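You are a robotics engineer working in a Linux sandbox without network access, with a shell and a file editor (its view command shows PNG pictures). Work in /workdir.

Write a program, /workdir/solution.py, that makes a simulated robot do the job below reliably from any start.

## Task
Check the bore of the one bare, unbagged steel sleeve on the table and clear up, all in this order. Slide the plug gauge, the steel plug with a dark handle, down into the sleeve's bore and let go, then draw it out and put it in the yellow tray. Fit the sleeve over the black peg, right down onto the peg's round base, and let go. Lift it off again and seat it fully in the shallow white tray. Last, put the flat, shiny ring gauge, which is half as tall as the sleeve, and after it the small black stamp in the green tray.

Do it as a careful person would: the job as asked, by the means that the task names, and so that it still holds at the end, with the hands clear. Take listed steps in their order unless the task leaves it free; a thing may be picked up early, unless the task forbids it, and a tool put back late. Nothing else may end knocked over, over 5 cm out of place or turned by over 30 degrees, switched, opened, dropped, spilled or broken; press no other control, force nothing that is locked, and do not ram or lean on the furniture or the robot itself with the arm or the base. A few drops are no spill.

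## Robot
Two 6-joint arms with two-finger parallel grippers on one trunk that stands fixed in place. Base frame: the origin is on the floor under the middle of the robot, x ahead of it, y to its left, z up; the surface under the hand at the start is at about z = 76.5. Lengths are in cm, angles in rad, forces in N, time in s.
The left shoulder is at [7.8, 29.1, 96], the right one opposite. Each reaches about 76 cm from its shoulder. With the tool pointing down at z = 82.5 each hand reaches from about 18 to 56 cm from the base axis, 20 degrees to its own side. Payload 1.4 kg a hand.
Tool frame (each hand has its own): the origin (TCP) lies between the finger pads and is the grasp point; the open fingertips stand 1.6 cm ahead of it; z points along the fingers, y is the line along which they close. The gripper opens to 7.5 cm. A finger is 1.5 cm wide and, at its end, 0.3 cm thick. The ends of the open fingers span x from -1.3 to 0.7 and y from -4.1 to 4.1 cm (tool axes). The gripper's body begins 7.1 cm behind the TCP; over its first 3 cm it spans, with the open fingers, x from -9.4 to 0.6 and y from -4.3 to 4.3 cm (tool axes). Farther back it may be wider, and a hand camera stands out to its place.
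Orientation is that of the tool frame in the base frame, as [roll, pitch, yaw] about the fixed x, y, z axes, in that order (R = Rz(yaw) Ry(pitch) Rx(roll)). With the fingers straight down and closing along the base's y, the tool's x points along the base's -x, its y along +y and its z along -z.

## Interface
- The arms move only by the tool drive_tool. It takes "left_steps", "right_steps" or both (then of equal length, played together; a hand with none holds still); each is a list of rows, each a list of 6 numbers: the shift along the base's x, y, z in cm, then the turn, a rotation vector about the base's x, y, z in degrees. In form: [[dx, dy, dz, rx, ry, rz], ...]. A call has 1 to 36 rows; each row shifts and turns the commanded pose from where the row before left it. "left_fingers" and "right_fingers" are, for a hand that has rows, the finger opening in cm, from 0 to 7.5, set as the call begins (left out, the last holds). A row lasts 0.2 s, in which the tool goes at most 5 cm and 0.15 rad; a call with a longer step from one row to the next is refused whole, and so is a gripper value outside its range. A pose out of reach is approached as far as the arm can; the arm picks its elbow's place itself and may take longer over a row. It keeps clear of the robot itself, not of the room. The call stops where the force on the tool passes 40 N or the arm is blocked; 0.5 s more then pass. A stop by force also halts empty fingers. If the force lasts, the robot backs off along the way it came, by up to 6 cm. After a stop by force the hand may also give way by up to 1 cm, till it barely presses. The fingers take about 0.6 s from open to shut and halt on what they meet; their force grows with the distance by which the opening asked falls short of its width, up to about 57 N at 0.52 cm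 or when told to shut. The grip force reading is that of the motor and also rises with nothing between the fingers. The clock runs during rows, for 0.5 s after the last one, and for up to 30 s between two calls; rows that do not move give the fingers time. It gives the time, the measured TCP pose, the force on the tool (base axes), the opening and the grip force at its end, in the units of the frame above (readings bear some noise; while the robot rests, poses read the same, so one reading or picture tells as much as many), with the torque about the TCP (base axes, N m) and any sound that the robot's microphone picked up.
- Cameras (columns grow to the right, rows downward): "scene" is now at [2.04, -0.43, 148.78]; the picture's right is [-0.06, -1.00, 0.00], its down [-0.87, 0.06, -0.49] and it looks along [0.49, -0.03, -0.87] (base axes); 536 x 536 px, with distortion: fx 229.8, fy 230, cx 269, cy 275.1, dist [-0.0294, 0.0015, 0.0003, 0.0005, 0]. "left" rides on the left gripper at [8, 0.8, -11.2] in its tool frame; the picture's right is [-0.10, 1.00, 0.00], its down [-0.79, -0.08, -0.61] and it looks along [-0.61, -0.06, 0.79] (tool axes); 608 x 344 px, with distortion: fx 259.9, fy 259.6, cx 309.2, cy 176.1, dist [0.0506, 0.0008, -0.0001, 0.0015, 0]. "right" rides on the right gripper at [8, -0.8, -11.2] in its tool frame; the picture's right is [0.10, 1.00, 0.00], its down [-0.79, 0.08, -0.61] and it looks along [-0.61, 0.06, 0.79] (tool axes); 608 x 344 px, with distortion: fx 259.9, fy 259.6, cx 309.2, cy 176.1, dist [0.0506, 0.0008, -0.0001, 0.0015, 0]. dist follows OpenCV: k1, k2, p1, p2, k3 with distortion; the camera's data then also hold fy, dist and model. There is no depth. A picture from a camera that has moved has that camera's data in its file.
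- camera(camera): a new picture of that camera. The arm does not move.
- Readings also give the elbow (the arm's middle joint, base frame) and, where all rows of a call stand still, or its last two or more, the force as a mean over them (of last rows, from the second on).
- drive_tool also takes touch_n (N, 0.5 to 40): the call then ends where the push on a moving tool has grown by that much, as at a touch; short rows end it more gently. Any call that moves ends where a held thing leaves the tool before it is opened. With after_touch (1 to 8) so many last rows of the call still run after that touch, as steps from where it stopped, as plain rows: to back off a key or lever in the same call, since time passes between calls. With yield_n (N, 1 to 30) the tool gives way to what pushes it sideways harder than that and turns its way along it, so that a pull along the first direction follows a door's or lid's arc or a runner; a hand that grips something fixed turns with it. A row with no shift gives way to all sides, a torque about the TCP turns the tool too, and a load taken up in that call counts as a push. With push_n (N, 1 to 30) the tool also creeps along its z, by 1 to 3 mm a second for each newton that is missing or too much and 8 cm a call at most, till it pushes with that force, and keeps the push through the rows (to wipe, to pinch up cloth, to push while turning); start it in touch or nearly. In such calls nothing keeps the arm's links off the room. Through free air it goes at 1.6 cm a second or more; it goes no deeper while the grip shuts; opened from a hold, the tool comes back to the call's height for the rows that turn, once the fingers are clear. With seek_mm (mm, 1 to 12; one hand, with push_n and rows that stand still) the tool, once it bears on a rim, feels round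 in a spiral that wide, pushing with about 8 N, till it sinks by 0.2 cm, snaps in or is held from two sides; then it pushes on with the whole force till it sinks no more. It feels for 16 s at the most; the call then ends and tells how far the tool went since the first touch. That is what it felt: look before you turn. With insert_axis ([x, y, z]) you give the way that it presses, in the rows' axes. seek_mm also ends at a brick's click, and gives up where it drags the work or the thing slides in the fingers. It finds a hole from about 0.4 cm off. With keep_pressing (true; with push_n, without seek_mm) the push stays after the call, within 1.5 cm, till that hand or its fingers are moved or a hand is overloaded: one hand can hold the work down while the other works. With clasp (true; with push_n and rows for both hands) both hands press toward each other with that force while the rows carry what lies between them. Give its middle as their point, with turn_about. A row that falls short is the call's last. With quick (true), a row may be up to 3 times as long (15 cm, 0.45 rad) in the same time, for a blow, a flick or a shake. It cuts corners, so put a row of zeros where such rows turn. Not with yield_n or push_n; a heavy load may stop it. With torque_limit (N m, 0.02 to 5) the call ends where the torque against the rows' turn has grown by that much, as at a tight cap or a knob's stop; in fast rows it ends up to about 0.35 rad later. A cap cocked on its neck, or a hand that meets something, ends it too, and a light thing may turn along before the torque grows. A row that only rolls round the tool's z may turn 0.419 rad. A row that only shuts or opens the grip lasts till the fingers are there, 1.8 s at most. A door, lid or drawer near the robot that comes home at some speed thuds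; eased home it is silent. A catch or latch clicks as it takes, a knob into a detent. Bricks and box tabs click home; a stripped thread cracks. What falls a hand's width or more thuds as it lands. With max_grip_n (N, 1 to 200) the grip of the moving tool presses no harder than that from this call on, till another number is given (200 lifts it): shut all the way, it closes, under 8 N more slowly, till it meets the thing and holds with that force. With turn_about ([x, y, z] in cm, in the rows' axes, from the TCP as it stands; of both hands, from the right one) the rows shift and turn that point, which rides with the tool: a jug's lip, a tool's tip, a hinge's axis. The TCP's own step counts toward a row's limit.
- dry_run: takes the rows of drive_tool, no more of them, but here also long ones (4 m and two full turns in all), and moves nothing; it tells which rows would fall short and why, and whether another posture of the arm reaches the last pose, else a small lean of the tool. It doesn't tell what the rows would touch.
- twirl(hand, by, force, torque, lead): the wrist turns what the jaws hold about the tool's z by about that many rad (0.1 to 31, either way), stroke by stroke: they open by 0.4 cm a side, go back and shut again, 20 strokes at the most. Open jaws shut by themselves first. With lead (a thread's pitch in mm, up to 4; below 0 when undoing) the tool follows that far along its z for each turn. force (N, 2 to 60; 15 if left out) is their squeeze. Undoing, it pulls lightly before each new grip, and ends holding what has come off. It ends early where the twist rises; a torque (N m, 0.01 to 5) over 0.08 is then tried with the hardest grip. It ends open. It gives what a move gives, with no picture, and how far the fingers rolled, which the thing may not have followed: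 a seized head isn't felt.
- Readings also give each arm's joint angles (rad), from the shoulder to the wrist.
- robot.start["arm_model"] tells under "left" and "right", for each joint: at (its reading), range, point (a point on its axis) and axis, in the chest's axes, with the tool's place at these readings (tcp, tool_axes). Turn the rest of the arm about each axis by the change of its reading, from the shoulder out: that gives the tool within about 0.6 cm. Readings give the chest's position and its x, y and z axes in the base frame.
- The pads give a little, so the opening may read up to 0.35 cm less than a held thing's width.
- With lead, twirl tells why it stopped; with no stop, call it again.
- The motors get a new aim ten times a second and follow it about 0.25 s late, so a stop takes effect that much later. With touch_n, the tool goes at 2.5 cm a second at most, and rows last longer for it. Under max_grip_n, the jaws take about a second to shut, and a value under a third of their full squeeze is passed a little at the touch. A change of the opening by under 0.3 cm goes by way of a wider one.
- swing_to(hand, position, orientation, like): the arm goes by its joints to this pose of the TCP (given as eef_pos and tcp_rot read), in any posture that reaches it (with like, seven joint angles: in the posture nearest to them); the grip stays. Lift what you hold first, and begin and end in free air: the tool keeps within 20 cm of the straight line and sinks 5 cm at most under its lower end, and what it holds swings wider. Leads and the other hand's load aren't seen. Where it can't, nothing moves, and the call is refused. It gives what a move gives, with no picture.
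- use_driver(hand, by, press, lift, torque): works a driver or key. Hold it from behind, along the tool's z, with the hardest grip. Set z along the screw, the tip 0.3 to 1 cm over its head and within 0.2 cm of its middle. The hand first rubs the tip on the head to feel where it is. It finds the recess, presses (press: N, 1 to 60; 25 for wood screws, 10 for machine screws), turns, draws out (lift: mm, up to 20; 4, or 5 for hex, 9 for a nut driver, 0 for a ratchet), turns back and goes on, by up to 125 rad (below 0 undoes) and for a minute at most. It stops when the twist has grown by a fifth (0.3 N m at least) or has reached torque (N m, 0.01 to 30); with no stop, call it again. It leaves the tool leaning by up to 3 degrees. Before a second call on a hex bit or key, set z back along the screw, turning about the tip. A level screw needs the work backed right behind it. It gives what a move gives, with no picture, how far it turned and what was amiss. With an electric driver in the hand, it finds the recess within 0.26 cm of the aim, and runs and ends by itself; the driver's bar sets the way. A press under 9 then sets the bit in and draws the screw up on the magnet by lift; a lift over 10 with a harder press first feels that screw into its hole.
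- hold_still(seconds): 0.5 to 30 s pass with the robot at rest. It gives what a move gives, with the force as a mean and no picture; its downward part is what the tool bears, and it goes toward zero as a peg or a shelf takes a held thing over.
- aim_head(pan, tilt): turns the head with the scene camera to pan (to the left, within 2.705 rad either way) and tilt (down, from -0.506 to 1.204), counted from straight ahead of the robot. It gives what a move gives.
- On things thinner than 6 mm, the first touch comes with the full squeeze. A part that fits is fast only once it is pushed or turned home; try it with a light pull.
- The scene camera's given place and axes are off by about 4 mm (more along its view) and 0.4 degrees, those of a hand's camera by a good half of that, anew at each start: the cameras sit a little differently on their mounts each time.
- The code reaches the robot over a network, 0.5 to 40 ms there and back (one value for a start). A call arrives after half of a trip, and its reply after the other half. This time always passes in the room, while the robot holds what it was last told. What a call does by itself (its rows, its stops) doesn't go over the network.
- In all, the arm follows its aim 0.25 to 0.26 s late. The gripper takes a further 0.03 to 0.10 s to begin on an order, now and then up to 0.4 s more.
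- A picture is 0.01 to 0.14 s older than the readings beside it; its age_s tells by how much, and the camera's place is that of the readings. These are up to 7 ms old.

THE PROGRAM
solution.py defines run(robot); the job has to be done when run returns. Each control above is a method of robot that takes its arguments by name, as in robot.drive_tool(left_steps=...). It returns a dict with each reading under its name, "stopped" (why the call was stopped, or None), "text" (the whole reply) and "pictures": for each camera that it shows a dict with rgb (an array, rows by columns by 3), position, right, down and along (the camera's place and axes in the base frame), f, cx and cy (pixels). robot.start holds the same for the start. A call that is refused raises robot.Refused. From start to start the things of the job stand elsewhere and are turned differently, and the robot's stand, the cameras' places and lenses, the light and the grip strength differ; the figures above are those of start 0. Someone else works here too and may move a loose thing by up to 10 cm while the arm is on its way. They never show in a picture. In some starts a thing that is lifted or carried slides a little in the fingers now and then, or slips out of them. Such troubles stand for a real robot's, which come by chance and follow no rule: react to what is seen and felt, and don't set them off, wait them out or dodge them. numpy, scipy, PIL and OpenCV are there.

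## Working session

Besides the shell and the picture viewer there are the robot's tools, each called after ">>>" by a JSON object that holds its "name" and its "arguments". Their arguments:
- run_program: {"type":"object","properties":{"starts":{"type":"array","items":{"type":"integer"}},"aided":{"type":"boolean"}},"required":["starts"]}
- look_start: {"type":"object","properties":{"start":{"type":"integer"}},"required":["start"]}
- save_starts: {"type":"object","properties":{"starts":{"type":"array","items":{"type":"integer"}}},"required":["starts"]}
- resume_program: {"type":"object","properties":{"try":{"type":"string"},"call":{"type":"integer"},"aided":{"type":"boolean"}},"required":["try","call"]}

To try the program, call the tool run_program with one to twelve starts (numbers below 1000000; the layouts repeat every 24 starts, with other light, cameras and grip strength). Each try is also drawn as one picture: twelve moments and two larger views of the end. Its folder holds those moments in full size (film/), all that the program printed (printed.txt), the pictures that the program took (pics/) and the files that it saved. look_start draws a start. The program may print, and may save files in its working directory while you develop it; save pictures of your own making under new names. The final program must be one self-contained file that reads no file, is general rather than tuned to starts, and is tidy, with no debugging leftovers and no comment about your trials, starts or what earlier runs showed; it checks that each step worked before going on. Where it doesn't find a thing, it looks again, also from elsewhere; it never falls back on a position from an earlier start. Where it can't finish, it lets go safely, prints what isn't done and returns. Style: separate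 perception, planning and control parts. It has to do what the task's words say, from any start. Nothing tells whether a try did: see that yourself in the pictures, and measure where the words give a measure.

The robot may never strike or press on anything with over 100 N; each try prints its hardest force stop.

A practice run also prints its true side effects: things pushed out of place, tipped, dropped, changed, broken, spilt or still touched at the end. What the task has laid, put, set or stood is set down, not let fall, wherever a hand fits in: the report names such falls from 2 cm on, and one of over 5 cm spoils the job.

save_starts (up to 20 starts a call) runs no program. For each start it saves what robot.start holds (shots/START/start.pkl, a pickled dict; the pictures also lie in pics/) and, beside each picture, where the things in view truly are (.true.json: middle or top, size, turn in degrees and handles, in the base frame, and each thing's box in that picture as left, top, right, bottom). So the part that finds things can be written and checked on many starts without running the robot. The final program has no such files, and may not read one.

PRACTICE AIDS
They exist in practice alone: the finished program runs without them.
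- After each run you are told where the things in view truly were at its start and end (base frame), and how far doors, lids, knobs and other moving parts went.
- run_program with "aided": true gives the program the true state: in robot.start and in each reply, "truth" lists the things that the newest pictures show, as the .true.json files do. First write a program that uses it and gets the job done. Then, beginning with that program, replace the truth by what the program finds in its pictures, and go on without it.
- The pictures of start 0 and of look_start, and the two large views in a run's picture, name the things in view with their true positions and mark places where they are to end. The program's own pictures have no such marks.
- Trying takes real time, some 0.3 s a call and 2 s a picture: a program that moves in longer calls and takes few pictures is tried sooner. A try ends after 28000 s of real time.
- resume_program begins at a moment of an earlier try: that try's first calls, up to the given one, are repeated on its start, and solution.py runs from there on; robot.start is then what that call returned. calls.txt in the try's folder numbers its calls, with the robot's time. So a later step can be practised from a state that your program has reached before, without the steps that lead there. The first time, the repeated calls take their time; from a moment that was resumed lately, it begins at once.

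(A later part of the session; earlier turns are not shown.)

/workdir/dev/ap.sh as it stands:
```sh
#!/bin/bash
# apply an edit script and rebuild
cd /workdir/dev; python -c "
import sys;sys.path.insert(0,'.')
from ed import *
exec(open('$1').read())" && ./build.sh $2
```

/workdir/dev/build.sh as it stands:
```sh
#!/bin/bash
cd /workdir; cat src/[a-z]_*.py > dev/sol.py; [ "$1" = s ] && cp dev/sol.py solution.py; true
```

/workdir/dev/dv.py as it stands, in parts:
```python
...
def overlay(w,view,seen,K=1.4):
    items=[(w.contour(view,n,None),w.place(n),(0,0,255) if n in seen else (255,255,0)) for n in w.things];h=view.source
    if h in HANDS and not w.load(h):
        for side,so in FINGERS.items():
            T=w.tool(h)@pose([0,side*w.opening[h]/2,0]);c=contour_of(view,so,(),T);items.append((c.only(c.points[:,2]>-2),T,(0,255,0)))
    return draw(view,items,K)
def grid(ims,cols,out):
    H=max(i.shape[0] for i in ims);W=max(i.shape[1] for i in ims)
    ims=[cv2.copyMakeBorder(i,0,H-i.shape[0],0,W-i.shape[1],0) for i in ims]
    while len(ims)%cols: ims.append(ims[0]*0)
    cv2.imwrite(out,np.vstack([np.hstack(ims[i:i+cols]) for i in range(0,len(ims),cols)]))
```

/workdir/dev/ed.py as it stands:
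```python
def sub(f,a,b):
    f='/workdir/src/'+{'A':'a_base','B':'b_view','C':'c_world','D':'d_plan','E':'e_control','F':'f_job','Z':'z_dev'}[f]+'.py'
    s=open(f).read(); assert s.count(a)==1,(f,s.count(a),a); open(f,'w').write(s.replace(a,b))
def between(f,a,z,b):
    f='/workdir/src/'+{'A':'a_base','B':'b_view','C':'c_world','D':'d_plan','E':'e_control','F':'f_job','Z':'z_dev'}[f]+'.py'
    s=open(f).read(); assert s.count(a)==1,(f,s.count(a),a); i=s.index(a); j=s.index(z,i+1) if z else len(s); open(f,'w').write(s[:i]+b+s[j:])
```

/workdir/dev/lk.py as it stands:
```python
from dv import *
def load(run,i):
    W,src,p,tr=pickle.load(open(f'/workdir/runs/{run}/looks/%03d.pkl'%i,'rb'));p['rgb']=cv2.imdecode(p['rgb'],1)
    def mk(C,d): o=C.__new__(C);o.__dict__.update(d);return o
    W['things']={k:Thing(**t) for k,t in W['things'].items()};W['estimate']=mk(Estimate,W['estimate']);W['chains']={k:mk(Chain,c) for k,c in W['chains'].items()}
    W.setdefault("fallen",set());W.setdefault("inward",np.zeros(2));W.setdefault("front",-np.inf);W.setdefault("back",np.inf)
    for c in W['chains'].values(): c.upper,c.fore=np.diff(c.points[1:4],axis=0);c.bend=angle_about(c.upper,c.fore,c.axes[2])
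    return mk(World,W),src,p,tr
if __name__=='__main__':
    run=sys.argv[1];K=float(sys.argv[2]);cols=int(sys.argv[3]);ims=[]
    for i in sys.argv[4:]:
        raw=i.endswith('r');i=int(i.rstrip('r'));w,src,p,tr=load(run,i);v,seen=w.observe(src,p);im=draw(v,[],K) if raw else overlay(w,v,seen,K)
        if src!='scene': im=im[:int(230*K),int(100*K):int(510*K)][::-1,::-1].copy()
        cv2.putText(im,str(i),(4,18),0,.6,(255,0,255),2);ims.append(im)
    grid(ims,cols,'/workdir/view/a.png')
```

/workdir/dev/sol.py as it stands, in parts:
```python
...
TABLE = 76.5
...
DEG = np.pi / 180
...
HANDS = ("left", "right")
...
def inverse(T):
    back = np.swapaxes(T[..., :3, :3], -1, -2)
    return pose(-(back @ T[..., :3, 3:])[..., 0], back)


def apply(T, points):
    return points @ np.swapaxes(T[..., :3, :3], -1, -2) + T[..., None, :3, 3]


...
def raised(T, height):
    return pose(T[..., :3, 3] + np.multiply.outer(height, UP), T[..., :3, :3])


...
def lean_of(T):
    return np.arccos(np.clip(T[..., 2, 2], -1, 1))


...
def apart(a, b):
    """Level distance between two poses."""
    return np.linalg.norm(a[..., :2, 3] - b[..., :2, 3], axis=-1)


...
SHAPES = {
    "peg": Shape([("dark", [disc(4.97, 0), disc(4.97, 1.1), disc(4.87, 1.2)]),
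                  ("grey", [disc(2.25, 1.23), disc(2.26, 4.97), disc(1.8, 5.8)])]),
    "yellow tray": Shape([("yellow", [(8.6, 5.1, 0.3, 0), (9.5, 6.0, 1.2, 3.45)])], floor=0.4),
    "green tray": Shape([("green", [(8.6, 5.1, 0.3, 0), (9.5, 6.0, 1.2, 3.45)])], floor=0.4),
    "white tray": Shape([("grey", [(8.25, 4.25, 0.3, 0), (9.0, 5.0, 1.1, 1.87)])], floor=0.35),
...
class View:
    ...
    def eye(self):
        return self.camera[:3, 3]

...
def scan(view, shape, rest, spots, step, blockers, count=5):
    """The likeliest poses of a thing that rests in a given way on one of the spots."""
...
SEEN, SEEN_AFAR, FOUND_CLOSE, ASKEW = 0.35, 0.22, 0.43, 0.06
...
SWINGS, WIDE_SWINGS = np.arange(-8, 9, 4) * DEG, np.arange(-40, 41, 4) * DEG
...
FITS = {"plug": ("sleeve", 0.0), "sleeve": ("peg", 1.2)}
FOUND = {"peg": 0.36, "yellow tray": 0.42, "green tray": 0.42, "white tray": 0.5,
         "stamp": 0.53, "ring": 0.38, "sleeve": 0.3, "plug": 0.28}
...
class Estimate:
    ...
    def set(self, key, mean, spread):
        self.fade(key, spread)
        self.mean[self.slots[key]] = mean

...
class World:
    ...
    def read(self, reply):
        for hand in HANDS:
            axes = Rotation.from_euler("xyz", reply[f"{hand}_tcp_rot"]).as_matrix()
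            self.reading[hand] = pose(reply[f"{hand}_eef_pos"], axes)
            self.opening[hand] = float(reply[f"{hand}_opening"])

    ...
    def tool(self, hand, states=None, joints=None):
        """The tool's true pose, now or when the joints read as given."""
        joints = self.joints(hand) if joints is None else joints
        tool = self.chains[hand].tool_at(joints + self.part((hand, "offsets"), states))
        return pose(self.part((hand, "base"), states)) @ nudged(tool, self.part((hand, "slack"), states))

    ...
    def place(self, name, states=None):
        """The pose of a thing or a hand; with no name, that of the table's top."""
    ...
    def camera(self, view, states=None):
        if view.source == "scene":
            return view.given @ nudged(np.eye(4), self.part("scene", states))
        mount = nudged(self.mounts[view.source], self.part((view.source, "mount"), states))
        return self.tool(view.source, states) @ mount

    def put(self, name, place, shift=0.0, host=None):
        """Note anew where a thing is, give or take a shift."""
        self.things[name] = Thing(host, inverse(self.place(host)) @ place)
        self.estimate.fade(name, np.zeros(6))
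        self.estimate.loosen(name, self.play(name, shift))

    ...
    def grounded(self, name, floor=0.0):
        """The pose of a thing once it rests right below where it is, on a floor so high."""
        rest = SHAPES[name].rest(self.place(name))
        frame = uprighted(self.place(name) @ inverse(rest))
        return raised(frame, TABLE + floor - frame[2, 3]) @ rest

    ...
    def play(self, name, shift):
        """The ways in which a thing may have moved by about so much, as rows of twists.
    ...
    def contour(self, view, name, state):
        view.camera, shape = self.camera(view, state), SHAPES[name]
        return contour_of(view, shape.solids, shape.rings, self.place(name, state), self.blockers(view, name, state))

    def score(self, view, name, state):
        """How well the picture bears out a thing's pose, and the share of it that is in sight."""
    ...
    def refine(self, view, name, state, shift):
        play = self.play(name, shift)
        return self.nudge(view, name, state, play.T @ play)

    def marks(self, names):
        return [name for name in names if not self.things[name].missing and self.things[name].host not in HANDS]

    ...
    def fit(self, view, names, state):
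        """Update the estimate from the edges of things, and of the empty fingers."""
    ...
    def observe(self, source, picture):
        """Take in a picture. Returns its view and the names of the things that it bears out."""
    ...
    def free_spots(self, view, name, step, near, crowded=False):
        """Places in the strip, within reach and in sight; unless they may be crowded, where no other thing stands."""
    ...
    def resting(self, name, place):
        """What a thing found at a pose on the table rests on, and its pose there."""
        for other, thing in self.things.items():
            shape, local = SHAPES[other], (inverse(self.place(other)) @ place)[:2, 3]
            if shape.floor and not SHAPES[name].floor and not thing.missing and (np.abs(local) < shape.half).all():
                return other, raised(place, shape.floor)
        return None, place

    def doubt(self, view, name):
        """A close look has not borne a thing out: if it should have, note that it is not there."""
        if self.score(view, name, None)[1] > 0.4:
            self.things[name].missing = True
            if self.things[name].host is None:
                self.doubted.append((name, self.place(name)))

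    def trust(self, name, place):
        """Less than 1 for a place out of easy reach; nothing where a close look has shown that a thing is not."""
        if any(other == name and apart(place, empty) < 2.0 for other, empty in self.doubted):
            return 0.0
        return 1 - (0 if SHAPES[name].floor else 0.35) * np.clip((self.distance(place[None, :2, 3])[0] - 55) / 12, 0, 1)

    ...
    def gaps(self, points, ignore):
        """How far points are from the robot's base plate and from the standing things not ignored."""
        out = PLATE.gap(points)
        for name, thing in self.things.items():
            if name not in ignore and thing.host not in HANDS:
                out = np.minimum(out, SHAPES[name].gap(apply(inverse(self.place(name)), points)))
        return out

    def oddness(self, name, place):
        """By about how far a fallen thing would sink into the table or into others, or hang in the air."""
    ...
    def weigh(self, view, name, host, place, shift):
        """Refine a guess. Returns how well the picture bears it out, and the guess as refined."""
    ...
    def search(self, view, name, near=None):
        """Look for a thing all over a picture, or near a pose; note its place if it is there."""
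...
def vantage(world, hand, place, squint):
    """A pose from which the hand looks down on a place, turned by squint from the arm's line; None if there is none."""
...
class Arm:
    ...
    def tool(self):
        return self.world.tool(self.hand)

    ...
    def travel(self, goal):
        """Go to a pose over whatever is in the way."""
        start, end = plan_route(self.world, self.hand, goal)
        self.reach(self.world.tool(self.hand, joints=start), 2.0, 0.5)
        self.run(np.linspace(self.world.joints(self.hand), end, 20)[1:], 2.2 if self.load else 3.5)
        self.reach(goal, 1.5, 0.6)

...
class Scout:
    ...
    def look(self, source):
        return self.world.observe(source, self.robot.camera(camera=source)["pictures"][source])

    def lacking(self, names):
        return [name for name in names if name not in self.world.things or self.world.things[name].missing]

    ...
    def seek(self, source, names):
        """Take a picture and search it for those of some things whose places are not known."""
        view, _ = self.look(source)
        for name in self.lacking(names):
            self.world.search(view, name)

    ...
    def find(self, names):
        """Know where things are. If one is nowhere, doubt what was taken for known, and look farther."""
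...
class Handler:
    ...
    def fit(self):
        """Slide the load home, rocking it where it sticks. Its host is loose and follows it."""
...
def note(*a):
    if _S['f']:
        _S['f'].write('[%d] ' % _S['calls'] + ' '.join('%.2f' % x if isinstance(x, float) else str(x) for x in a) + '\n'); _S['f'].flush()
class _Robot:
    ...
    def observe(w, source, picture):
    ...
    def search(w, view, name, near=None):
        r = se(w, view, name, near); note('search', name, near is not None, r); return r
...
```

>>> {"name": "run_program", "arguments": {"starts": [68,66,64,65,67,69,70,71], "aided": false}}

```text
start 68: the program ran to its end; ended at 345 s after 205 calls; force stops 0; side effects: none; picture: runs/017_start68/film.png
truly, at the start (base frame, cm): plug gauge middle [39.2, -26.3, 82.0], turned -66.0 degrees; sleeve's bore top [35.6, 1.4, 76.5], turned 33.0 degrees; yellow sample tray top [52.5, -30.0, 76.7], turned -109.0 degrees; bare steel sleeve middle [35.6, 1.4, 78.2], turned 33.0 degrees; base of the gauge peg top [51.0, -8.0, 77.6], turned 90.0 degrees; white to-measure tray top [62.0, -6.5, 76.8], turned 90.0 degrees; 30 mm ring gauge middle [44.0, 34.2, 77.4], turned 137.0 degrees; green bore-ok tray top [53.5, 18.2, 76.7], turned -96.0 degrees; pre-inked inspection stamp middle [40.1, 23.1, 79.9], turned 126.0 degrees; lid middle [50.0, -72.0, 101.3], turned 90.0 degrees; green bore-ok tray middle [53.5, 18.2, 78.2], turned -96.0 degrees; yellow sample tray middle [52.5, -30.0, 78.2], turned -109.0 degrees; green water bottle middle [50.0, -72.0, 89.1], turned 90.0 degrees; black bore gauge peg middle [51.0, -8.0, 79.4], turned 90.0 degrees
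truly, at the end (base frame, cm): plug gauge middle [52.0, -31.5, 82.4], turned -69.0 degrees; sleeve's bore top [62.5, -7.6, 76.9], turned 8.0 degrees; yellow sample tray top [52.5, -30.0, 76.7], turned -109.0 degrees; bare steel sleeve middle [62.5, -7.6, 78.6], turned 8.0 degrees; base of the gauge peg top [50.7, -7.7, 77.6], turned 82.0 degrees; white to-measure tray top [62.0, -6.5, 76.8], turned 90.0 degrees; 30 mm ring gauge middle [54.2, 21.4, 77.8], turned 116.0 degrees; green bore-ok tray top [53.5, 18.2, 76.7], turned -96.0 degrees; pre-inked inspection stamp middle [53.2, 13.6, 80.3], turned 174.0 degrees; lid middle [50.0, -72.0, 101.3], turned 90.0 degrees; green water bottle middle [50.0, -72.0, 89.1], turned 90.0 degrees

start 66: the program ran to its end; ended at 268 s after 161 calls; force stops 0; side effects: ring gauge was dropped, not set down; 30 mm ring gauge was let fall 5 cm into its place; picture: runs/017_start66/film.png
truly, at the start (base frame, cm): plug gauge middle [49.0, -22.9, 82.0], turned -38.0 degrees; sleeve's bore top [35.8, -13.4, 76.5], turned 75.0 degrees; yellow sample tray top [44.6, -35.3, 76.7], turned -168.0 degrees; bare steel sleeve middle [35.8, -13.4, 78.2], turned 75.0 degrees; base of the gauge peg top [51.0, -8.0, 77.6], turned 90.0 degrees; white to-measure tray top [62.0, -6.5, 76.8], turned 90.0 degrees; 30 mm ring gauge middle [34.8, 29.6, 77.4], turned -43.0 degrees; green bore-ok tray top [54.0, 22.0, 76.7], turned 90.0 degrees; pre-inked inspection stamp middle [32.9, 8.1, 79.9], turned 160.0 degrees; yellow sample tray middle [44.6, -35.3, 78.2], turned -168.0 degrees; lid middle [50.0, -72.0, 101.3], turned 90.0 degrees; green bore-ok tray middle [54.0, 22.0, 78.2], turned 90.0 degrees; green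 water bottle middle [50.0, -72.0, 89.1], turned 90.0 degrees
truly, at the end (base frame, cm): plug gauge middle [40.3, -36.3, 82.4], turned -56.0 degrees; sleeve's bore top [62.0, -9.3, 76.9], turned 77.0 degrees; yellow sample tray top [44.6, -35.3, 76.7], turned -168.0 degrees; bare steel sleeve middle [62.0, -9.3, 78.6], turned 77.0 degrees; base of the gauge peg top [51.0, -8.0, 77.6], turned 90.0 degrees; white to-measure tray top [62.0, -6.5, 76.8], turned 90.0 degrees; 30 mm ring gauge middle [34.7, 28.8, 77.4], turned -48.0 degrees; green bore-ok tray top [54.0, 22.0, 76.7], turned 90.0 degrees; pre-inked inspection stamp middle [32.9, 8.1, 79.9], turned 160.0 degrees; lid middle [50.0, -72.0, 101.3], turned 90.0 degrees; yellow sample tray middle [44.6, -35.3, 78.2], turned -168.0 degrees; green water bottle middle [50.0, -72.0, 89.1], turned 90.0 degrees
Trying to put the ring gauge in the green tray: the ring has slipped out of the fingers.
Trying to put the ring gauge in the green tray: the ring has been moved.
Trying to put the ring gauge in the green tray: no hand can take the ring to the green tray.
Trying to put the ring gauge in the green tray: no hand can take the ring to the green tray.
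Trying to put the ring gauge in the green tray: no hand can take the ring to the green tray.
Trying to put the ring gauge in the green tray: no hand can take the ring to the green tray.
Trying to put the ring gauge in the green tray: no hand can take the ring to the green tray.
Trying to put the ring gauge in the green tray: no hand can take the ring to the green tray.
Not done: put the ring gauge in the green tray.
Not done: put the stamp in the green tray.

start 64: the program ran to its end; ended at 304 s after 188 calls; force stops 0; side effects: none; picture: runs/017_start64/film.png
truly, at the start (base frame, cm): plug gauge middle [32.9, -18.7, 82.0], turned -59.0 degrees; sleeve's bore top [33.4, -1.1, 76.5], turned -95.0 degrees; yellow sample tray top [53.0, -30.6, 76.7], turned 98.0 degrees; bare steel sleeve middle [33.4, -1.1, 78.2], turned -95.0 degrees; base of the gauge peg top [51.0, -8.0, 77.6], turned 90.0 degrees; white to-measure tray top [62.0, -6.5, 76.8], turned 90.0 degrees; 30 mm ring gauge middle [46.0, 38.1, 77.4], turned 179.0 degrees; green bore-ok tray top [50.4, 22.8, 76.7], turned 90.0 degrees; pre-inked inspection stamp middle [45.9, 3.8, 79.9], turned -42.0 degrees; black bore gauge peg middle [51.0, -8.0, 79.4], turned 90.0 degrees; green bore-ok tray middle [50.4, 22.8, 78.2], turned 90.0 degrees; yellow sample tray middle [53.0, -30.6, 78.2], turned 98.0 degrees
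truly, at the end (base frame, cm): plug gauge middle [53.1, -30.6, 82.4], turned -81.0 degrees; sleeve's bore top [61.9, -9.2, 76.9], turned -117.0 degrees; yellow sample tray top [53.0, -30.6, 76.7], turned 98.0 degrees; bare steel sleeve middle [61.9, -9.2, 78.6], turned -117.0 degrees; base of the gauge peg top [51.0, -8.0, 77.6], turned 90.0 degrees; white to-measure tray top [62.0, -6.5, 76.8], turned 90.0 degrees; 30 mm ring gauge middle [50.4, 26.0, 77.8], turned 119.0 degrees; green bore-ok tray top [50.4, 22.8, 76.7], turned 90.0 degrees; pre-inked inspection stamp middle [50.3, 18.3, 80.3], turned 1.0 degrees; green water bottle middle [50.0, -72.0, 89.1], turned 90.0 degrees

start 65: the program ran to its end; ended at 329 s after 194 calls; force stops 0; side effects: none; picture: runs/017_start65/film.png
truly, at the start (base frame, cm): plug gauge middle [39.0, -11.5, 82.0], turned -110.0 degrees; sleeve's bore top [45.2, 4.5, 76.5], turned -179.0 degrees; yellow sample tray top [49.4, -28.7, 76.7], turned -85.0 degrees; bare steel sleeve middle [45.2, 4.5, 78.2], turned -179.0 degrees; base of the gauge peg top [51.0, -8.0, 77.6], turned 90.0 degrees; white to-measure tray top [62.0, -6.5, 76.8], turned 90.0 degrees; 30 mm ring gauge middle [43.3, 38.0, 77.4], turned 1.0 degrees; green bore-ok tray top [52.5, 22.8, 76.7], turned 106.0 degrees; pre-inked inspection stamp middle [38.9, 20.4, 79.9], turned -147.0 degrees; yellow sample tray middle [49.4, -28.7, 78.2], turned -85.0 degrees; black bore gauge peg middle [51.0, -8.0, 79.4], turned 90.0 degrees; bagged steel sleeve middle [70.3, -34.5, 78.3], turned 34.0 degrees; bagged steel sleeve middle [71.3, -26.5, 78.3], turned 112.0 degrees; bagged steel sleeve middle [69.0, -42.5, 78.3], turned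 53.0 degrees; white to-measure tray middle [62.0, -6.5, 77.5], turned 90.0 degrees; bagged steel sleeve middle [71.3, -18.9, 78.3], turned -172.0 degrees
truly, at the end (base frame, cm): plug gauge middle [49.5, -30.2, 82.4], turned -123.0 degrees; sleeve's bore top [62.2, -9.1, 76.9], turned 169.0 degrees; yellow sample tray top [49.4, -28.7, 76.7], turned -85.0 degrees; bare steel sleeve middle [62.2, -9.1, 78.6], turned 169.0 degrees; base of the gauge peg top [51.0, -8.0, 77.6], turned 90.0 degrees; white to-measure tray top [62.0, -6.5, 76.8], turned 90.0 degrees; 30 mm ring gauge middle [51.6, 25.9, 77.8], turned -20.0 degrees; green bore-ok tray top [52.5, 22.8, 76.7], turned 106.0 degrees; pre-inked inspection stamp middle [53.8, 18.5, 80.3], turned -164.0 degrees; lid middle [50.0, -72.0, 101.3], turned 90.0 degrees; green water bottle middle [50.0, -72.0, 89.1], turned 90.0 degrees

start 67: the program ran to its end; ended at 204 s after 122 calls; force stops 0; side effects: none; picture: runs/017_start67/film.png
truly, at the start (base frame, cm): plug gauge middle [36.8, -15.1, 82.0], turned -167.0 degrees; sleeve's bore top [33.5, -6.3, 76.5], turned -163.0 degrees; yellow sample tray top [46.4, -34.1, 76.7], turned -18.0 degrees; bare steel sleeve middle [33.5, -6.3, 78.2], turned -163.0 degrees; base of the gauge peg top [51.0, -8.0, 77.6], turned 90.0 degrees; white to-measure tray top [62.0, -6.5, 76.8], turned 90.0 degrees; 30 mm ring gauge middle [38.6, 12.6, 77.4], turned -42.0 degrees; green bore-ok tray top [52.3, 22.6, 76.7], turned 83.0 degrees; pre-inked inspection stamp middle [45.7, 3.8, 79.9], turned 144.0 degrees; yellow sample tray middle [46.4, -34.1, 78.2], turned -18.0 degrees; green bore-ok tray middle [52.3, 22.6, 78.2], turned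 83.0 degrees; black bore gauge peg middle [51.0, -8.0, 79.4], turned 90.0 degrees; bagged steel sleeve middle [70.3, -34.5, 78.3], turned 34.0 degrees; bagged steel sleeve middle [69.0, -42.5, 78.3], turned 53.0 degrees; bagged steel sleeve middle [71.3, -26.5, 78.3], turned 112.0 degrees; bagged steel sleeve middle [71.5, 26.0, 78.5], turned 130.0 degrees
truly, at the end (base frame, cm): plug gauge middle [42.1, -32.8, 82.4], turned 168.0 degrees; sleeve's bore top [51.0, -8.0, 77.7], turned -170.0 degrees; yellow sample tray top [46.4, -34.1, 76.7], turned -18.0 degrees; bare steel sleeve middle [51.0, -8.0, 79.4], turned -170.0 degrees; base of the gauge peg top [51.0, -8.0, 77.6], turned 90.0 degrees; white to-measure tray top [62.0, -6.5, 76.8], turned 90.0 degrees; 30 mm ring gauge middle [38.6, 12.6, 77.4], turned -42.0 degrees; green bore-ok tray top [52.3, 22.6, 76.7], turned 83.0 degrees; pre-inked inspection stamp middle [45.7, 3.8, 79.9], turned 144.0 degrees; lid middle [50.0, -72.0, 101.3], turned 90.0 degrees; green water bottle middle [50.0, -72.0, 89.1], turned 90.0 degrees; yellow sample tray middle [46.4, -34.1, 78.2], turned -18.0 degrees
Trying to seat the sleeve in the white tray: the sleeve has slipped out of the fingers.
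Trying to seat the sleeve in the white tray: no hand can take the sleeve to the white tray.
Trying to seat the sleeve in the white tray: no hand can take the sleeve to the white tray.
Trying to seat the sleeve in the white tray: no hand can take the sleeve to the white tray.
Trying to seat the sleeve in the white tray: no hand can take the sleeve to the white tray.
Trying to seat the sleeve in the white tray: no hand can take the sleeve to the white tray.
Trying to seat the sleeve in the white tray: no hand can take the sleeve to the white tray.
Trying to seat the sleeve in the white tray: no hand can take the sleeve to the white tray.
Not done: seat the sleeve in the white tray.
Not done: put the ring gauge in the green tray.
Not done: put the stamp in the green tray.

start 69: the program ran to its end; ended at 336 s after 202 calls; force stops 0; side effects: none; picture: runs/017_start69/film.png
truly, at the start (base frame, cm): plug gauge middle [44.8, -19.0, 82.0], turned 126.0 degrees; sleeve's bore top [36.1, 1.2, 76.5], turned -93.0 degrees; yellow sample tray top [46.2, -37.7, 76.7], turned 121.0 degrees; bare steel sleeve middle [36.1, 1.2, 78.2], turned -93.0 degrees; base of the gauge peg top [46.0, -8.0, 77.6], turned 90.0 degrees; white to-measure tray top [57.0, -6.5, 76.8], turned 90.0 degrees; 30 mm ring gauge middle [38.0, 31.2, 77.4], turned 76.0 degrees; pre-inked inspection stamp middle [28.6, 13.4, 79.9], turned -18.0 degrees; lid middle [45.0, -72.0, 101.3], turned 90.0 degrees; yellow sample tray middle [46.2, -37.7, 78.2], turned 121.0 degrees; green water bottle middle [45.0, -72.0, 89.1], turned 90.0 degrees; black bore gauge peg middle [46.0, -8.0, 79.4], turned 90.0 degrees; green bore-ok tray middle [49.0, 22.0, 78.2], turned 90.0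 degrees; bagged steel sleeve middle [64.0, -42.5, 78.3], turned 53.0 degrees; white to-measure tray middle [57.0, -6.5, 77.5], turned 90.0 degrees
truly, at the end (base frame, cm): plug gauge middle [45.7, -36.5, 82.4], turned 85.0 degrees; sleeve's bore top [57.6, -9.0, 76.9], turned -93.0 degrees; yellow sample tray top [46.2, -37.7, 76.7], turned 121.0 degrees; bare steel sleeve middle [57.6, -9.0, 78.6], turned -93.0 degrees; base of the gauge peg top [46.0, -8.0, 77.6], turned 90.0 degrees; white to-measure tray top [57.0, -6.5, 76.8], turned 90.0 degrees; 30 mm ring gauge middle [49.6, 25.1, 77.8], turned 81.0 degrees; green bore-ok tray top [49.0, 22.0, 76.7], turned 90.0 degrees; pre-inked inspection stamp middle [49.1, 17.7, 80.3], turned 0.0 degrees; green water bottle middle [45.0, -72.0, 89.1], turned 90.0 degrees; yellow sample tray middle [46.2, -37.7, 78.2], turned 121.0 degrees

start 70: the program ran to its end; ended at 319 s after 192 calls; force stops 0; side effects: none; picture: runs/017_start70/film.png
truly, at the start (base frame, cm): plug gauge middle [51.8, 2.0, 82.0], turned 36.0 degrees; sleeve's bore top [33.9, 19.8, 76.5], turned -76.0 degrees; yellow sample tray top [55.2, 19.8, 76.7], turned 135.0 degrees; bare steel sleeve middle [33.9, 19.8, 78.2], turned -76.0 degrees; base of the gauge peg top [41.7, 30.4, 77.6], turned 135.0 degrees; white to-measure tray top [48.4, 39.2, 76.8], turned 135.0 degrees; 30 mm ring gauge middle [4.0, 54.2, 77.4], turned -137.0 degrees; green bore-ok tray top [26.0, 52.8, 76.7], turned -45.0 degrees; black bore gauge peg middle [41.7, 30.4, 79.4], turned 135.0 degrees; green bore-ok tray middle [26.0, 52.8, 78.2], turned -45.0 degrees; white to-measure tray middle [48.4, 39.2, 77.5], turned 135.0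 degrees; yellow sample tray middle [55.2, 19.8, 78.2], turned 135.0 degrees; bagged steel sleeve middle [32.2, 68.9, 78.5], turned 175.0 degrees; bagged steel sleeve middle [60.5, 44.2, 78.3], turned -25.0 degrees; bagged steel sleeve middle [51.2, 60.5, 78.3], turned 92.0 degrees; milky bag middle [31.9, 69.8, 76.6]
truly, at the end (base frame, cm): plug gauge middle [56.3, 18.7, 82.4], turned 51.0 degrees; sleeve's bore top [47.6, 40.3, 76.9], turned -6.0 degrees; yellow sample tray top [55.2, 19.8, 76.7], turned 135.0 degrees; bare steel sleeve middle [47.6, 40.3, 78.6], turned -6.0 degrees; base of the gauge peg top [41.7, 30.5, 77.6], turned 134.0 degrees; white to-measure tray top [48.4, 39.2, 76.8], turned 135.0 degrees; 30 mm ring gauge middle [28.4, 50.6, 77.8], turned -173.0 degrees; green bore-ok tray top [26.0, 52.8, 76.7], turned -45.0 degrees; pre-inked inspection stamp middle [22.9, 55.9, 80.3], turned 46.0 degrees; green bore-ok tray middle [26.0, 52.8, 78.2], turned -45.0 degrees; bagged steel sleeve middle [32.2, 68.9, 78.5], turned 175.0 degrees; milky bag middle [31.0, 70.3, 76.7]; milky bag middle [31.9, 69.8, 76.6]; black bore gauge peg middle [41.7, 30.5, 79.4], turned 134.0 degrees; light blue rag middle [11.4, 83.9, 77.4], its own corners [[16.7, 85.8, 76.8], [10.0, 95.3, 76.8], [0.0, 83.7, 76.8], [10.5, 71.7, 76.9]], 79% lying open; white to-measure tray middle [48.4, 39.2, 77.5], turned 135.0 degrees

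start 71: the program ran to its end; ended at 339 s after 201 calls; force stops 0; side effects: none; picture: runs/017_start71/film.png
truly, at the start (base frame, cm): plug gauge middle [34.7, -18.0, 82.0], turned -29.0 degrees; sleeve's bore top [29.4, -6.0, 76.5], turned -47.0 degrees; yellow sample tray top [44.0, -36.9, 76.7], turned -150.0 degrees; bare steel sleeve middle [29.4, -6.0, 78.2], turned -47.0 degrees; base of the gauge peg top [46.0, -8.0, 77.6], turned 90.0 degrees; white to-measure tray top [57.0, -6.5, 76.8], turned 90.0 degrees; 30 mm ring gauge middle [35.2, 30.9, 77.4], turned -121.0 degrees; green bore-ok tray top [47.1, 22.1, 76.7], turned -88.0 degrees; pre-inked inspection stamp middle [28.7, 8.3, 79.9], turned -91.0 degrees; yellow sample tray middle [44.0, -36.9, 78.2], turned -150.0 degrees; lid middle [45.0, -72.0, 101.3], turned 90.0 degrees; green water bottle middle [45.0, -72.0, 89.1], turned 90.0 degrees; green bore-ok tray middle [47.1, 22.1, 78.2], turned -88.0 degrees; black bore gauge peg middle [46.0, -8.0, 79.4], turned 90.0 degrees; white to-measure tray middle [57.0, -6.5, 77.5], turned 90.0 degrees; bagged steel sleeve middle [64.0, -42.5, 78.3], turned 53.0 degrees
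truly, at the end (base frame, cm): plug gauge middle [46.7, -35.4, 82.4], turned -59.0 degrees; sleeve's bore top [57.7, -9.1, 76.9], turned -63.0 degrees; yellow sample tray top [44.0, -36.9, 76.7], turned -150.0 degrees; bare steel sleeve middle [57.7, -9.1, 78.6], turned -63.0 degrees; base of the gauge peg top [45.9, -8.0, 77.6], turned 92.0 degrees; white to-measure tray top [57.0, -6.5, 76.8], turned 90.0 degrees; 30 mm ring gauge middle [47.3, 25.1, 77.8], turned -130.0 degrees; green bore-ok tray top [47.1, 21.8, 76.7], turned -88.0 degrees; pre-inked inspection stamp middle [47.4, 17.2, 80.3], turned 2.0 degrees; lid middle [45.0, -72.0, 101.3], turned 90.0 degrees; green water bottle middle [45.0, -72.0, 89.1], turned 90.0 degrees; yellow sample tray middle [44.0, -36.9, 78.2], turned -150.0 degrees
Trying to put the ring gauge in the green tray: the ring has slipped out of the fingers.
```

```bash
cd /workdir; grep -n -B12 -A22 "slipped" runs/017_start66/dev.txt | cut -c1-200; echo; grep -n -B10 -A12 "slipped" runs/017_start67/dev.txt | cut -c1-200;  echo; grep -n -B8 -A10 "slipped" runs/017_start71/dev.txt | cut -c1-200
```

```text
136-[135] look 45 scene d0.00/0.0 peg 0.44/1.0 yel 0.44/0.4 gre 0.57/1.0 whi 0.52/0.9 sta 0.57/1.0 rin 0.68/1.0 sle 0.35/0.7
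137-[135] cost 0.63
138-[135] plan ring green tray left pitch 10 heading -0 w 6.20
139-[138] look 46 left d0.39/2.3 peg 0.41/0.6 gre 0.48/0.3 sta 0.53/0.6 rin 0.52/1.0 sle 0.44/0.7
140-[138] cost 0.60
141-[138] plan ring green tray left pitch 10 heading 0 w 6.20
142-[139]   reach 3.72->0.07 (tol 0.12) in 1
143-[140] look 47 left d0.18/0.5 peg? 0.26/0.3 rin 0.54/1.0 sle 0.48/0.9
144-[141]   reach 1.89->0.08 (tol 0.12) in 1
145-[142] look 48 left d0.11/0.2 whi 0.74/0.3 rin 0.57/1.0
146-[143]   fingers left 0.00 -> 6.13 54.80 t 234.20
147-[145]   ! drive_tool stopped in row 10 (left hand): the held thing left the tool; the commanded pose is now the measured one ['stopped in row 10 (left hand): the held thing left the tool; the comm
148:[145] PRINT Trying to put the ring gauge in the green tray: the ring has slipped out of the fingers.
149-[146]   fingers left 7.50 -> 7.45 0.00 t 240.30
150-[150] look 49 left d0.10/0.3 peg 0.44/1.0 gre 0.50/0.4 sta 0.51/1.0 rin? 0.11/1.0 sle? 0.25/0.4
151-[150] finds ring [(0.7, [57.2, 35.0, 78.7], 34), (0.45, [34.9, 28.9, 76.5], 0), (0.2, [46.5, 28.6, 76.5], 0)]
152-[150] search ring False True
153-[151] look 50 scene d0.00/0.0 peg 0.48/1.0 yel 0.56/0.9 gre 0.55/0.9 whi 0.53/0.9 sta 0.60/1.0 sle 0.35/1.0 plu 0.53/1.0
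154-[151] cost 4.83
155-[151] plan ring green tray left pitch 15 heading -5 w 6.20
156-[153] look 51 left d0.24/0.3 gre 0.72/0.6 whi 0.56/0.4 rin? 0.09/1.0
157-[154] look 52 scene d0.00/0.0 peg 0.48/1.0 yel 0.57/0.9 gre 0.54/1.0 whi 0.55/0.9 sta 0.59/1.0 rin? 0.13/0.9 sle 0.38/1.0 plu 0.53/1.0
158-[154] finds ring [(0.58, [58.6, 23.5, 78.9], 52), (0.53, [58.6, 26.3, 79.0], 50), (0.52, [58.4, 27.8, 79.1], 53)]
159-[154] search ring True True
160-[154] PRINT Trying to put the ring gauge in the green tray: the ring has been moved.
161-[155] look 53 scene d0.00/0.0 peg 0.46/1.0 yel 0.56/0.9 gre 0.54/1.0 whi 0.55/0.9 sta 0.58/1.0 rin 0.56/0.9 sle 0.35/1.0 plu 0.52/1.0
162-[155] PRINT Trying to put the ring gauge in the green tray: no hand can take the ring to the green tray.
163-[156] look 54 scene d0.00/0.0 peg 0.48/1.0 yel 0.56/0.9 gre 0.54/1.0 whi 0.54/0.9 sta 0.59/1.0 rin 0.54/0.9 sle 0.35/1.0 plu 0.52/1.0
164-[156] PRINT Trying to put the ring gauge in the green tray: no hand can take the ring to the green tray.
165-[157] look 55 scene d0.00/0.0 peg 0.47/1.0 yel 0.56/0.9 gre 0.55/1.0 whi 0.54/0.9 sta 0.58/1.0 rin 0.54/0.9 sle 0.36/1.0 plu 0.51/1.0
166-[157] PRINT Trying to put the ring gauge in the green tray: no hand can take the ring to the green tray.
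167-[158] look 56 scene d0.00/0.0 peg 0.47/1.0 yel 0.56/0.9 gre 0.54/1.0 whi 0.53/0.9 sta 0.60/1.0 rin 0.57/0.9 sle 0.36/1.0 plu 0.52/1.0
168-[158] PRINT Trying to put the ring gauge in the green tray: no hand can take the ring to the green tray.
169-[159] look 57 scene d0.00/0.0 peg 0.46/1.0 yel 0.56/0.9 gre 0.55/1.0 whi 0.53/0.9 sta 0.60/1.0 rin 0.57/0.9 sle 0.36/1.0 plu 0.52/1.0
170-[159] PRINT Trying to put the ring gauge in the green tray: no hand can take the ring to the green tray.

109-[99] plan sleeve white tray right pitch 35 heading 23 w 6.76
110-[101]   reach 4.85->0.12 (tol 0.12) in 2
111-[102] look 37 right d0.06/0.2 peg 0.62/0.7 gre 0.65/0.5 whi 0.60/0.6 sta 0.51/0.9 sle 0.57/0.7
112-[104]   reach 1.90->0.09 (tol 0.12) in 2
113-[105] FOLLOW sleeve 0.44 0.51 [ 0.18  0.18 -0.    0.    0.    0.  ]
114-[105] look 38 right d0.12/0.2 peg 0.55/0.7 whi 0.67/0.3 sta 0.47/0.7 sle 0.52/0.7
115-[106]   reach 0.31->0.07 (tol 0.18) in 1
116-[107]   fingers right 0.00 -> 6.75 57.60 t 180.70
117-[108] draw 1.60 1.60
118-[109]   ! drive_tool stopped in row 8 (right hand): the held thing left the tool; the commanded pose is now the measured one ['stopped in row 8 (right hand): the held thing left the tool; the comm
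119:[109] PRINT Trying to seat the sleeve in the white tray: the sleeve has slipped out of the fingers.
120-[110]   fingers right 7.50 -> 7.48 0.10 t 186.60
121-[114] look 39 right d0.16/0.4 peg 0.63/0.8 gre 0.58/0.7 whi 0.51/0.9 sta 0.62/1.0 rin 0.72/1.0 sle 0.60/0.5
122-[115] look 40 scene d0.00/0.0 peg 0.62/0.7 yel 0.52/0.3 gre 0.64/1.0 whi 0.53/0.6 sta 0.57/1.0 rin 0.66/1.0
123-[115] PRINT Trying to seat the sleeve in the white tray: no hand can take the sleeve to the white tray.
124-[116] look 41 scene d0.00/0.0 peg 0.63/0.7 yel 0.51/0.3 gre 0.63/1.0 whi 0.53/0.6 sta 0.56/1.0 rin 0.66/1.0 sle 0.26/0.3
125-[116] PRINT Trying to seat the sleeve in the white tray: no hand can take the sleeve to the white tray.
126-[117] look 42 scene d0.00/0.0 peg 0.63/0.7 yel 0.52/0.3 gre 0.64/1.0 whi 0.54/0.6 sta 0.56/1.0 rin 0.66/1.0 sle 0.30/0.4
127-[117] PRINT Trying to seat the sleeve in the white tray: no hand can take the sleeve to the white tray.
128-[118] look 43 scene d0.00/0.0 peg 0.62/0.7 yel 0.52/0.3 gre 0.65/1.0 whi 0.56/0.6 sta 0.57/1.0 rin 0.65/1.0 sle 0.32/0.4
129-[118] PRINT Trying to seat the sleeve in the white tray: no hand can take the sleeve to the white tray.
130-[119] look 44 scene d0.00/0.0 peg 0.63/0.7 yel 0.51/0.3 gre 0.64/1.0 whi 0.56/0.6 sta 0.57/1.0 rin 0.66/1.0 sle 0.32/0.4
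131-[119] PRINT Trying to seat the sleeve in the white tray: no hand can take the sleeve to the white tray.

138-[133]   reach 3.65->0.06 (tol 0.12) in 2
139-[134] look 47 left d0.26/0.4 gre 0.38/0.5 whi 0.68/0.4 rin 0.62/1.0 sle 0.51/0.5
140-[135]   reach 0.25->0.07 (tol 0.12) in 1
141-[136] look 48 left d0.08/0.1 gre 0.40/0.6 whi 0.70/0.4 rin 0.63/1.0 sle 0.53/0.4
142-[137]   reach 1.97->0.10 (tol 0.12) in 1
143-[138] look 49 left d0.06/0.1 gre? 0.30/0.4 whi 0.66/0.4 rin 0.67/1.0
144-[139]   fingers left 0.00 -> 6.14 57.60 t 235.70
145-[141]   ! drive_tool stopped in row 10 (left hand): the held thing left the tool; the commanded pose is now the measured one ['stopped in row 10 (left hand): the held thing left the tool; the comm
146:[141] PRINT Trying to put the ring gauge in the green tray: the ring has slipped out of the fingers.
147-[142]   fingers left 7.50 -> 7.46 0.00 t 241.40
148-[146] look 50 left d0.33/0.3 peg 0.50/0.5 gre 0.48/0.8 whi 0.53/0.6 sta 0.50/0.8 rin 0.58/1.0 sle 0.51/1.0
149-[147] look 51 scene d0.00/0.0 peg 0.53/1.0 yel 0.54/0.9 gre 0.58/1.0 whi 0.59/0.9 sta 0.52/1.0 rin 0.70/1.0 sle 0.37/1.0 plu 0.52/1.0
150-[147] cost 0.60
151-[147] plan ring green tray left pitch 10 heading -0 w 6.20
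152-[149] look 52 left d0.18/0.3 gre 0.43/0.8 whi 0.62/0.6 rin 0.62/1.0 sle 0.51/0.8
153-[149] cost 0.60
154-[149] plan ring green tray left pitch 10 heading -0 w 6.20
155-[152]   reach 3.53->0.05 (tol 0.12) in 3
156-[153] look 53 left d0.11/0.4 gre 0.40/0.6 whi 0.66/0.5 rin 0.62/1.0 sle 0.54/0.4
```

```bash
cd /workdir/dev; cat t12.py; cat > /tmp/t.py <<'EOF'
import sys; sys.path.insert(0,'/workdir/dev')
from lk import *
sol.note=lambda *a: print('   ',*a)
w,src,p,tr=load('017_start66',49)
print(w.place('ring')[:3,3], w.tool(src)[:3,3])
v,seen=w.observe(src,p)
a=overlay(w,v,list(w.things),1.6)
w.search(v,'ring')
b=overlay(w,v,list(w.things),1.6)
grid([a,b],1,'/workdir/view/a.png')
EOF
OMP_NUM_THREADS=1 python /tmp/t.py
```

```text
from lk import *
run=sys.argv[1];name=sys.argv[2];ims=[]
for i in sys.argv[3:]:
    w,src,p,tr=load(run,int(i));w.fallen.add(name);v,seen=w.observe(src,p);t0=time.time()
    r=w.search(v,name,near=w.place(name) if src!='scene' else None)
    print(i,src,r,'%.0fs'%(time.time()-t0),[(round(float(f[0]),2),f[1][:3,3].round(1).tolist(),round(lean_of(f[1])/DEG)) for f in sorted(w.finds,key=lambda f:-f[0])[:4]])
    print('   ',apply(w.place(name),np.array([[0,0,SHAPES[name].height/2]]))[0],lean_of(w.place(name))/DEG,tr.get(name))
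    im=overlay(w,v,seen,1.5)
    ims.append(im[::-1,::-1].copy() if src!='scene' else im[250:550,150:650])
grid(ims,2,'/workdir/view/a.png')
[35.23 29.68 76.5 ] [31.28 29.69 93.58]
    finds ring [(0.7, [57.2, 35.0, 78.7], 34), (0.45, [34.9, 28.9, 76.5], 0), (0.2, [46.5, 28.6, 76.5], 0)]
```

View /workdir/view/a.png

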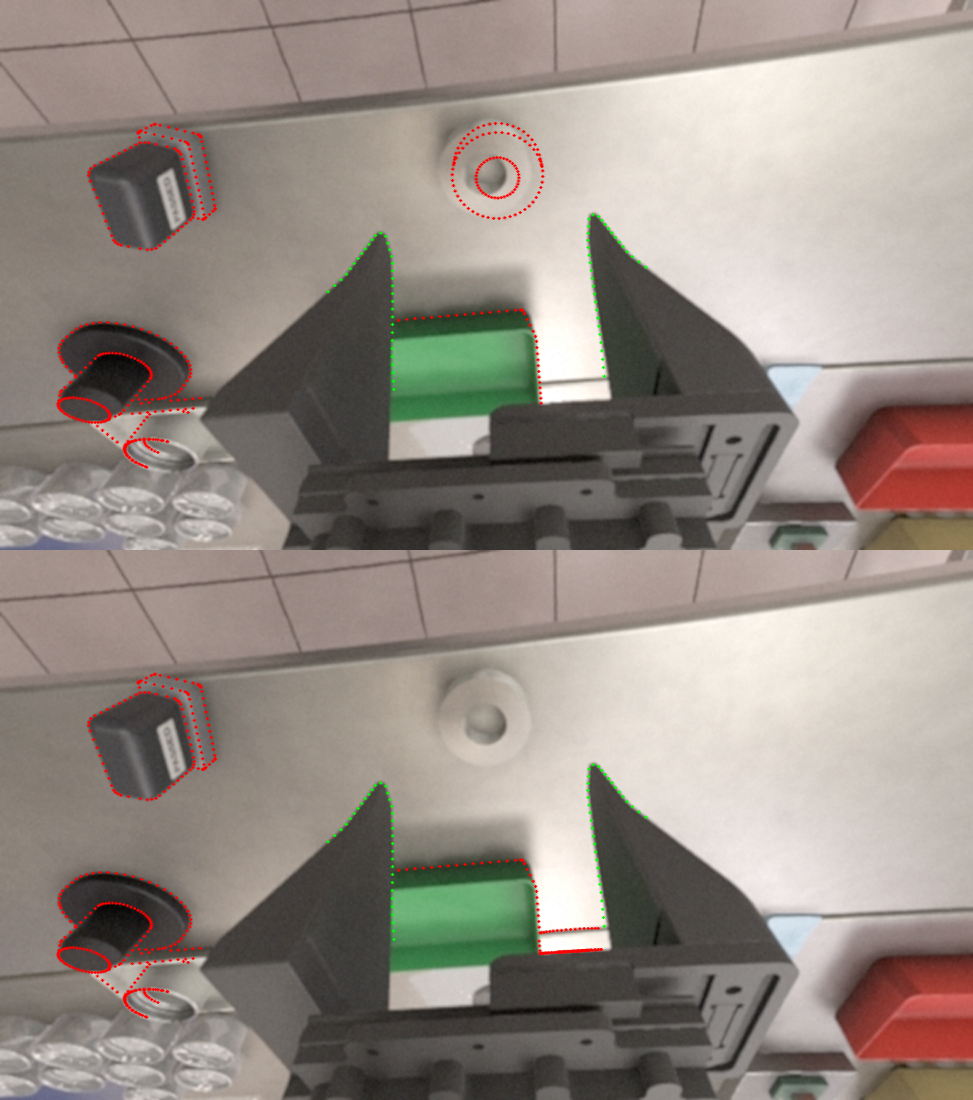

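```bash
cd /workdir/dev; cat > /tmp/e11.py <<'EOF'
between('C','@dataclass\nclass Thing:','class World:','''@dataclass
class Thing:
    """Where a thing is kept: its pose in its host's axes (a hand, another thing or none).

    One that is askew does not stand flat on its host, or does not hang straight in the hand.
    """
    host: str
    anchor: np.ndarray
    askew: bool = False
    missing: bool = False


''')
sub('C','self.things, self.doubted, self.fallen = {}, [], set()','self.things, self.left_at, self.doubted = {}, {}, []')
sub('C','WIDE_SWINGS if self.things[name].dangling else SWINGS','WIDE_SWINGS if self.things[name].askew else SWINGS')
sub('C','''    def put(self, name, place, shift=0.0, host=None):
        """Note anew where a thing is, give or take a shift."""
        self.things[name] = Thing(host, inverse(self.place(host)) @ place)
''','''    def put(self, name, host, place, shift, askew=False):
        """Note anew where a thing is, give or take a shift."""
        self.things[name] = Thing(host, inverse(self.place(host)) @ place, askew)
''')
between('C','    def lose(self, name):','    def play(','''    def release(self, name, host, place, shift):
        """Note that a thing has left a hand."""
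        self.put(name, host, place, shift)
        self.left_at[name] = place

    def lose(self, name):
        """Note that a thing has fallen, and suppose it right below."""
        self.release(name, *self.resting(name, self.grounded(name)), 0.5)
        self.things[name].missing = True

''')
sub('C','''        """What a thing found at a pose on the table rests on, and its pose there."""
''','''        """What a thing found at a pose on the table rests on, and its pose there."""
        host, seat = FITS.get(name, (None, 0))
        if host in self.things and apart(place, self.place(host)) < 1.0 and lean_of(place) < 0.1:
            return host, raised(self.place(host), seat)
''')
between('C','    def guesses(self, view, name, near):','    def gaps(','''    def guesses(self, view, name, near):
        """Where a thing may stand by a coarse scan of a picture, as host, pose and doubt."""
        shape, step = SHAPES[name], 1.0 if SHAPES[name].floor else 0.5
        places = scan(view, shape, np.eye(4), self.free_spots(view, name, step, near), step, self.blockers(view, name))
        guesses = [(*self.resting(name, place), 0.7 * step) for place in places]
        host, seat = FITS.get(name, (None, 0))
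        if name in self.things and host in self.marks(self.things):
            guesses.append((host, raised(self.place(host), seat), 0.03))
        return guesses

    def guesses_askew(self, view, name):
        """Where a thing may lean or lie round the place where it left the hand, or stick part way in its fit."""
        shape, blockers = SHAPES[name], self.blockers(view, name)
        spots = self.free_spots(view, name, 1.0, self.left_at[name], crowded=True)
        guesses = [(*self.resting(name, place), 0.8, True)
                   for rest in shape.falls for place in scan(view, shape, rest, spots, 1.0, blockers)]
        host, seat = FITS.get(name, (None, 0))
        if host in self.marks(self.things) and apart(self.place(host), self.left_at[name]) < NEAR:
            guesses += [(host, raised(self.place(host), z), 0.3, True) for z in np.arange(seat + 1, SHAPES[host].height)]
        return guesses

''')
sub('C','np.linalg.norm(spots - near[:2, 3], axis=1) < 14]','np.linalg.norm(spots - near[:2, 3], axis=1) < NEAR]')
sub('C','SLIDES = np.arange','NEAR = 14.0\nSLIDES = np.arange')
between('C','    def weigh(self, view, name, host, place, shift):',None,'''    def weigh(self, view, name, host, place, shift, askew=False):
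        """Refine a guess. Returns how well the picture bears it out, and the guess as refined."""
        self.put(name, host, place, 0.0, askew)
        state = self.estimate.mean
        for size in (shift, 0.6 * shift, 0.3 * shift) if askew else [shift]:
            state = self.refine(view, name, state, size)
        (score, share), place = self.score(view, name, state), self.place(name, state)
        score *= min(1.0, share + (0.15 if host is None or askew else 0.45))
        score *= self.trust(name, place) if view.eye[2] > TABLE + 35 else 1
        if askew:
            score *= min(1.0, self.contour(view, name, state).roundness / 0.18)
            score -= ASKEW + 0.25 * self.oddness(name, place)
        return score, host, place, 1.0 if askew else 4 * shift, askew

    def search(self, view, name, near=None, fallen=False):
        """Look for a thing all over a picture, or near a pose; note its place if it is there."""
        thing = self.things.get(name)
        before = thing and (thing.host, self.place(name), 0.3, thing.askew)
        view.camera = self.camera(view)
        guesses = self.guesses(view, name, near) + ([before] + self.guesses_askew(view, name) if fallen else [])
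        finds = [self.weigh(view, name, *guess) for guess in guesses]
        note("finds", name, [(round(float(f[0]), 2), f[1], f[2][:3, 3].round(1).tolist(), round(lean_of(f[2]) / DEG)) for f in sorted(finds, key=lambda f: -f[0])[:3]]); self.finds = finds
        score, *found = max(finds, key=lambda find: find[0], default=(0.0,))
        if score > (FOUND[name] if view.source == "scene" else FOUND_CLOSE):
            self.put(name, *found)
            self.fit(view, [name], self.estimate.mean)
            return True
        if before:
            self.put(name, *before)
            self.things[name].missing = True
        else:
            self.things.pop(name, None)
        return False
''')
sub('B','''    def only(self, which):''','''    @property
    def roundness(self):
        """From 0 if all edges run one way to 0.5 if they run every way."""
        return np.linalg.eigvalsh(self.normals.T @ self.normals)[0] / max(len(self), 1)

    def only(self, which):''')
sub('F','''        for squint in np.array([0, 85, -85]) * DEG:
            goal = vantage(self.world, hand, self.world.place(name), squint)
            if self.lacking([name]) and goal is not None:
                self.arms[hand].travel(goal)
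                self.seek(hand, [name])
''','''        world = self.world
        for squint in np.array([0, 85, -85]) * DEG:
            goal = vantage(world, hand, world.left_at.get(name, world.place(name)), squint)
            if self.lacking([name]) and goal is not None:
                self.arms[hand].travel(goal)
                world.search(self.look(hand)[0], name, fallen=name in world.left_at)
''')
sub('F','world.put(name, arm.tool @ held, 0.08, self.hand)','world.put(name, self.hand, arm.tool @ held, 0.08)')
sub('F','''        self.world.put(name, arm.tool @ hanging, 0.3, self.hand)
        self.world.things[name].dangling = True
''','''        self.world.put(name, self.hand, arm.tool @ hanging, 0.3, askew=True)
''')
sub('F','self.world.put(self.arm.load, resting, 0.2, host)','self.world.release(self.arm.load, host, resting, 0.2)')
sub('F','world.put(name, resting, 0.03, goal.host)','world.put(name, goal.host, resting, 0.03)')
sub('Z','''    def search(w, view, name, near=None):
        r = se(w, view, name, near);''','''    def search(w, view, name, near=None, fallen=False):
        r = se(w, view, name, near, fallen);''')
EOF
./ap.sh /tmp/e11.py; grep -n "\.put(" ../src/*.py
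python - <<'EOF'
s=open('/workdir/dev/lk.py').read()
s=s.replace("W['things']={k:Thing(**t) for k,t in W['things'].items()}","W['things']={k:Thing(t['host'],t['anchor'],t.get('askew',t['host'] not in HANDS and lean_of(t['anchor'])>.01),t['missing']) for k,t in W['things'].items()};W.setdefault('left_at',{})")
open('/workdir/dev/lk.py','w').write(s)
EOF
cat > t12.py <<'EOF'
from lk import *
# replay the search for a fallen thing: t12.py RUN:name:look ...
ims=[]
for a in sys.argv[1:]:
    run,name,i=a.split(':')
    w,src,p,tr=load(run,int(i))
    if name not in w.left_at: w.lose(name)
    v,seen=w.observe(src,p);t0=time.time()
    r=w.search(v,name,fallen=True)
    print(a,src,r,'%.0fs'%(time.time()-t0),[(round(float(f[0]),2),f[1],f[2][:3,3].round(1).tolist(),round(lean_of(f[2])/DEG)) for f in sorted(w.finds,key=lambda f:-f[0])[:4]])
    t=tr.get(name)
    print('   ',apply(w.place(name),np.array([[0,0,SHAPES[name].height/2]]))[0].round(1),round(lean_of(w.place(name))/DEG),t and (t['centre'],t['tilt']),'round %.2f'%w.contour(v,name,None).roundness)
    im=overlay(w,v,seen+[name],1.2)
    ims.append(im[::-1,::-1].copy())
grid(ims,2,'/workdir/view/a.png')
EOF
grep -H -A4 "slipped" ../runs/016_*/dev.txt | grep "look.*\(left\|right\)" | cut -c1-60
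```

```text
../src/c_world.py:172:        self.put(name, host, place, shift)
../src/c_world.py:484:        self.put(name, host, place, 0.0, askew)
../src/c_world.py:506:            self.put(name, *found)
../src/c_world.py:510:            self.put(name, *before)
../src/f_job.py:120:        world.put(name, self.hand, arm.tool @ held, 0.08)
../src/f_job.py:133:        self.world.put(name, self.hand, arm.tool @ hanging, 0.3, askew=True)
../src/f_job.py:257:            world.put(name, goal.host, resting, 0.03)
../runs/016_start48/dev.txt-[26] look 9 right d0.39/0.4 peg 
../runs/016_start49/dev.txt-[25] look 9 right d0.22/0.2 peg 
../runs/016_start50/dev.txt-[26] look 9 right d0.28/0.3 peg 
../runs/016_start50/dev.txt-[75] look 26 right d0.10/0.4 peg
../runs/016_start51/dev.txt-[25] look 9 right d0.27/0.1 peg 
```

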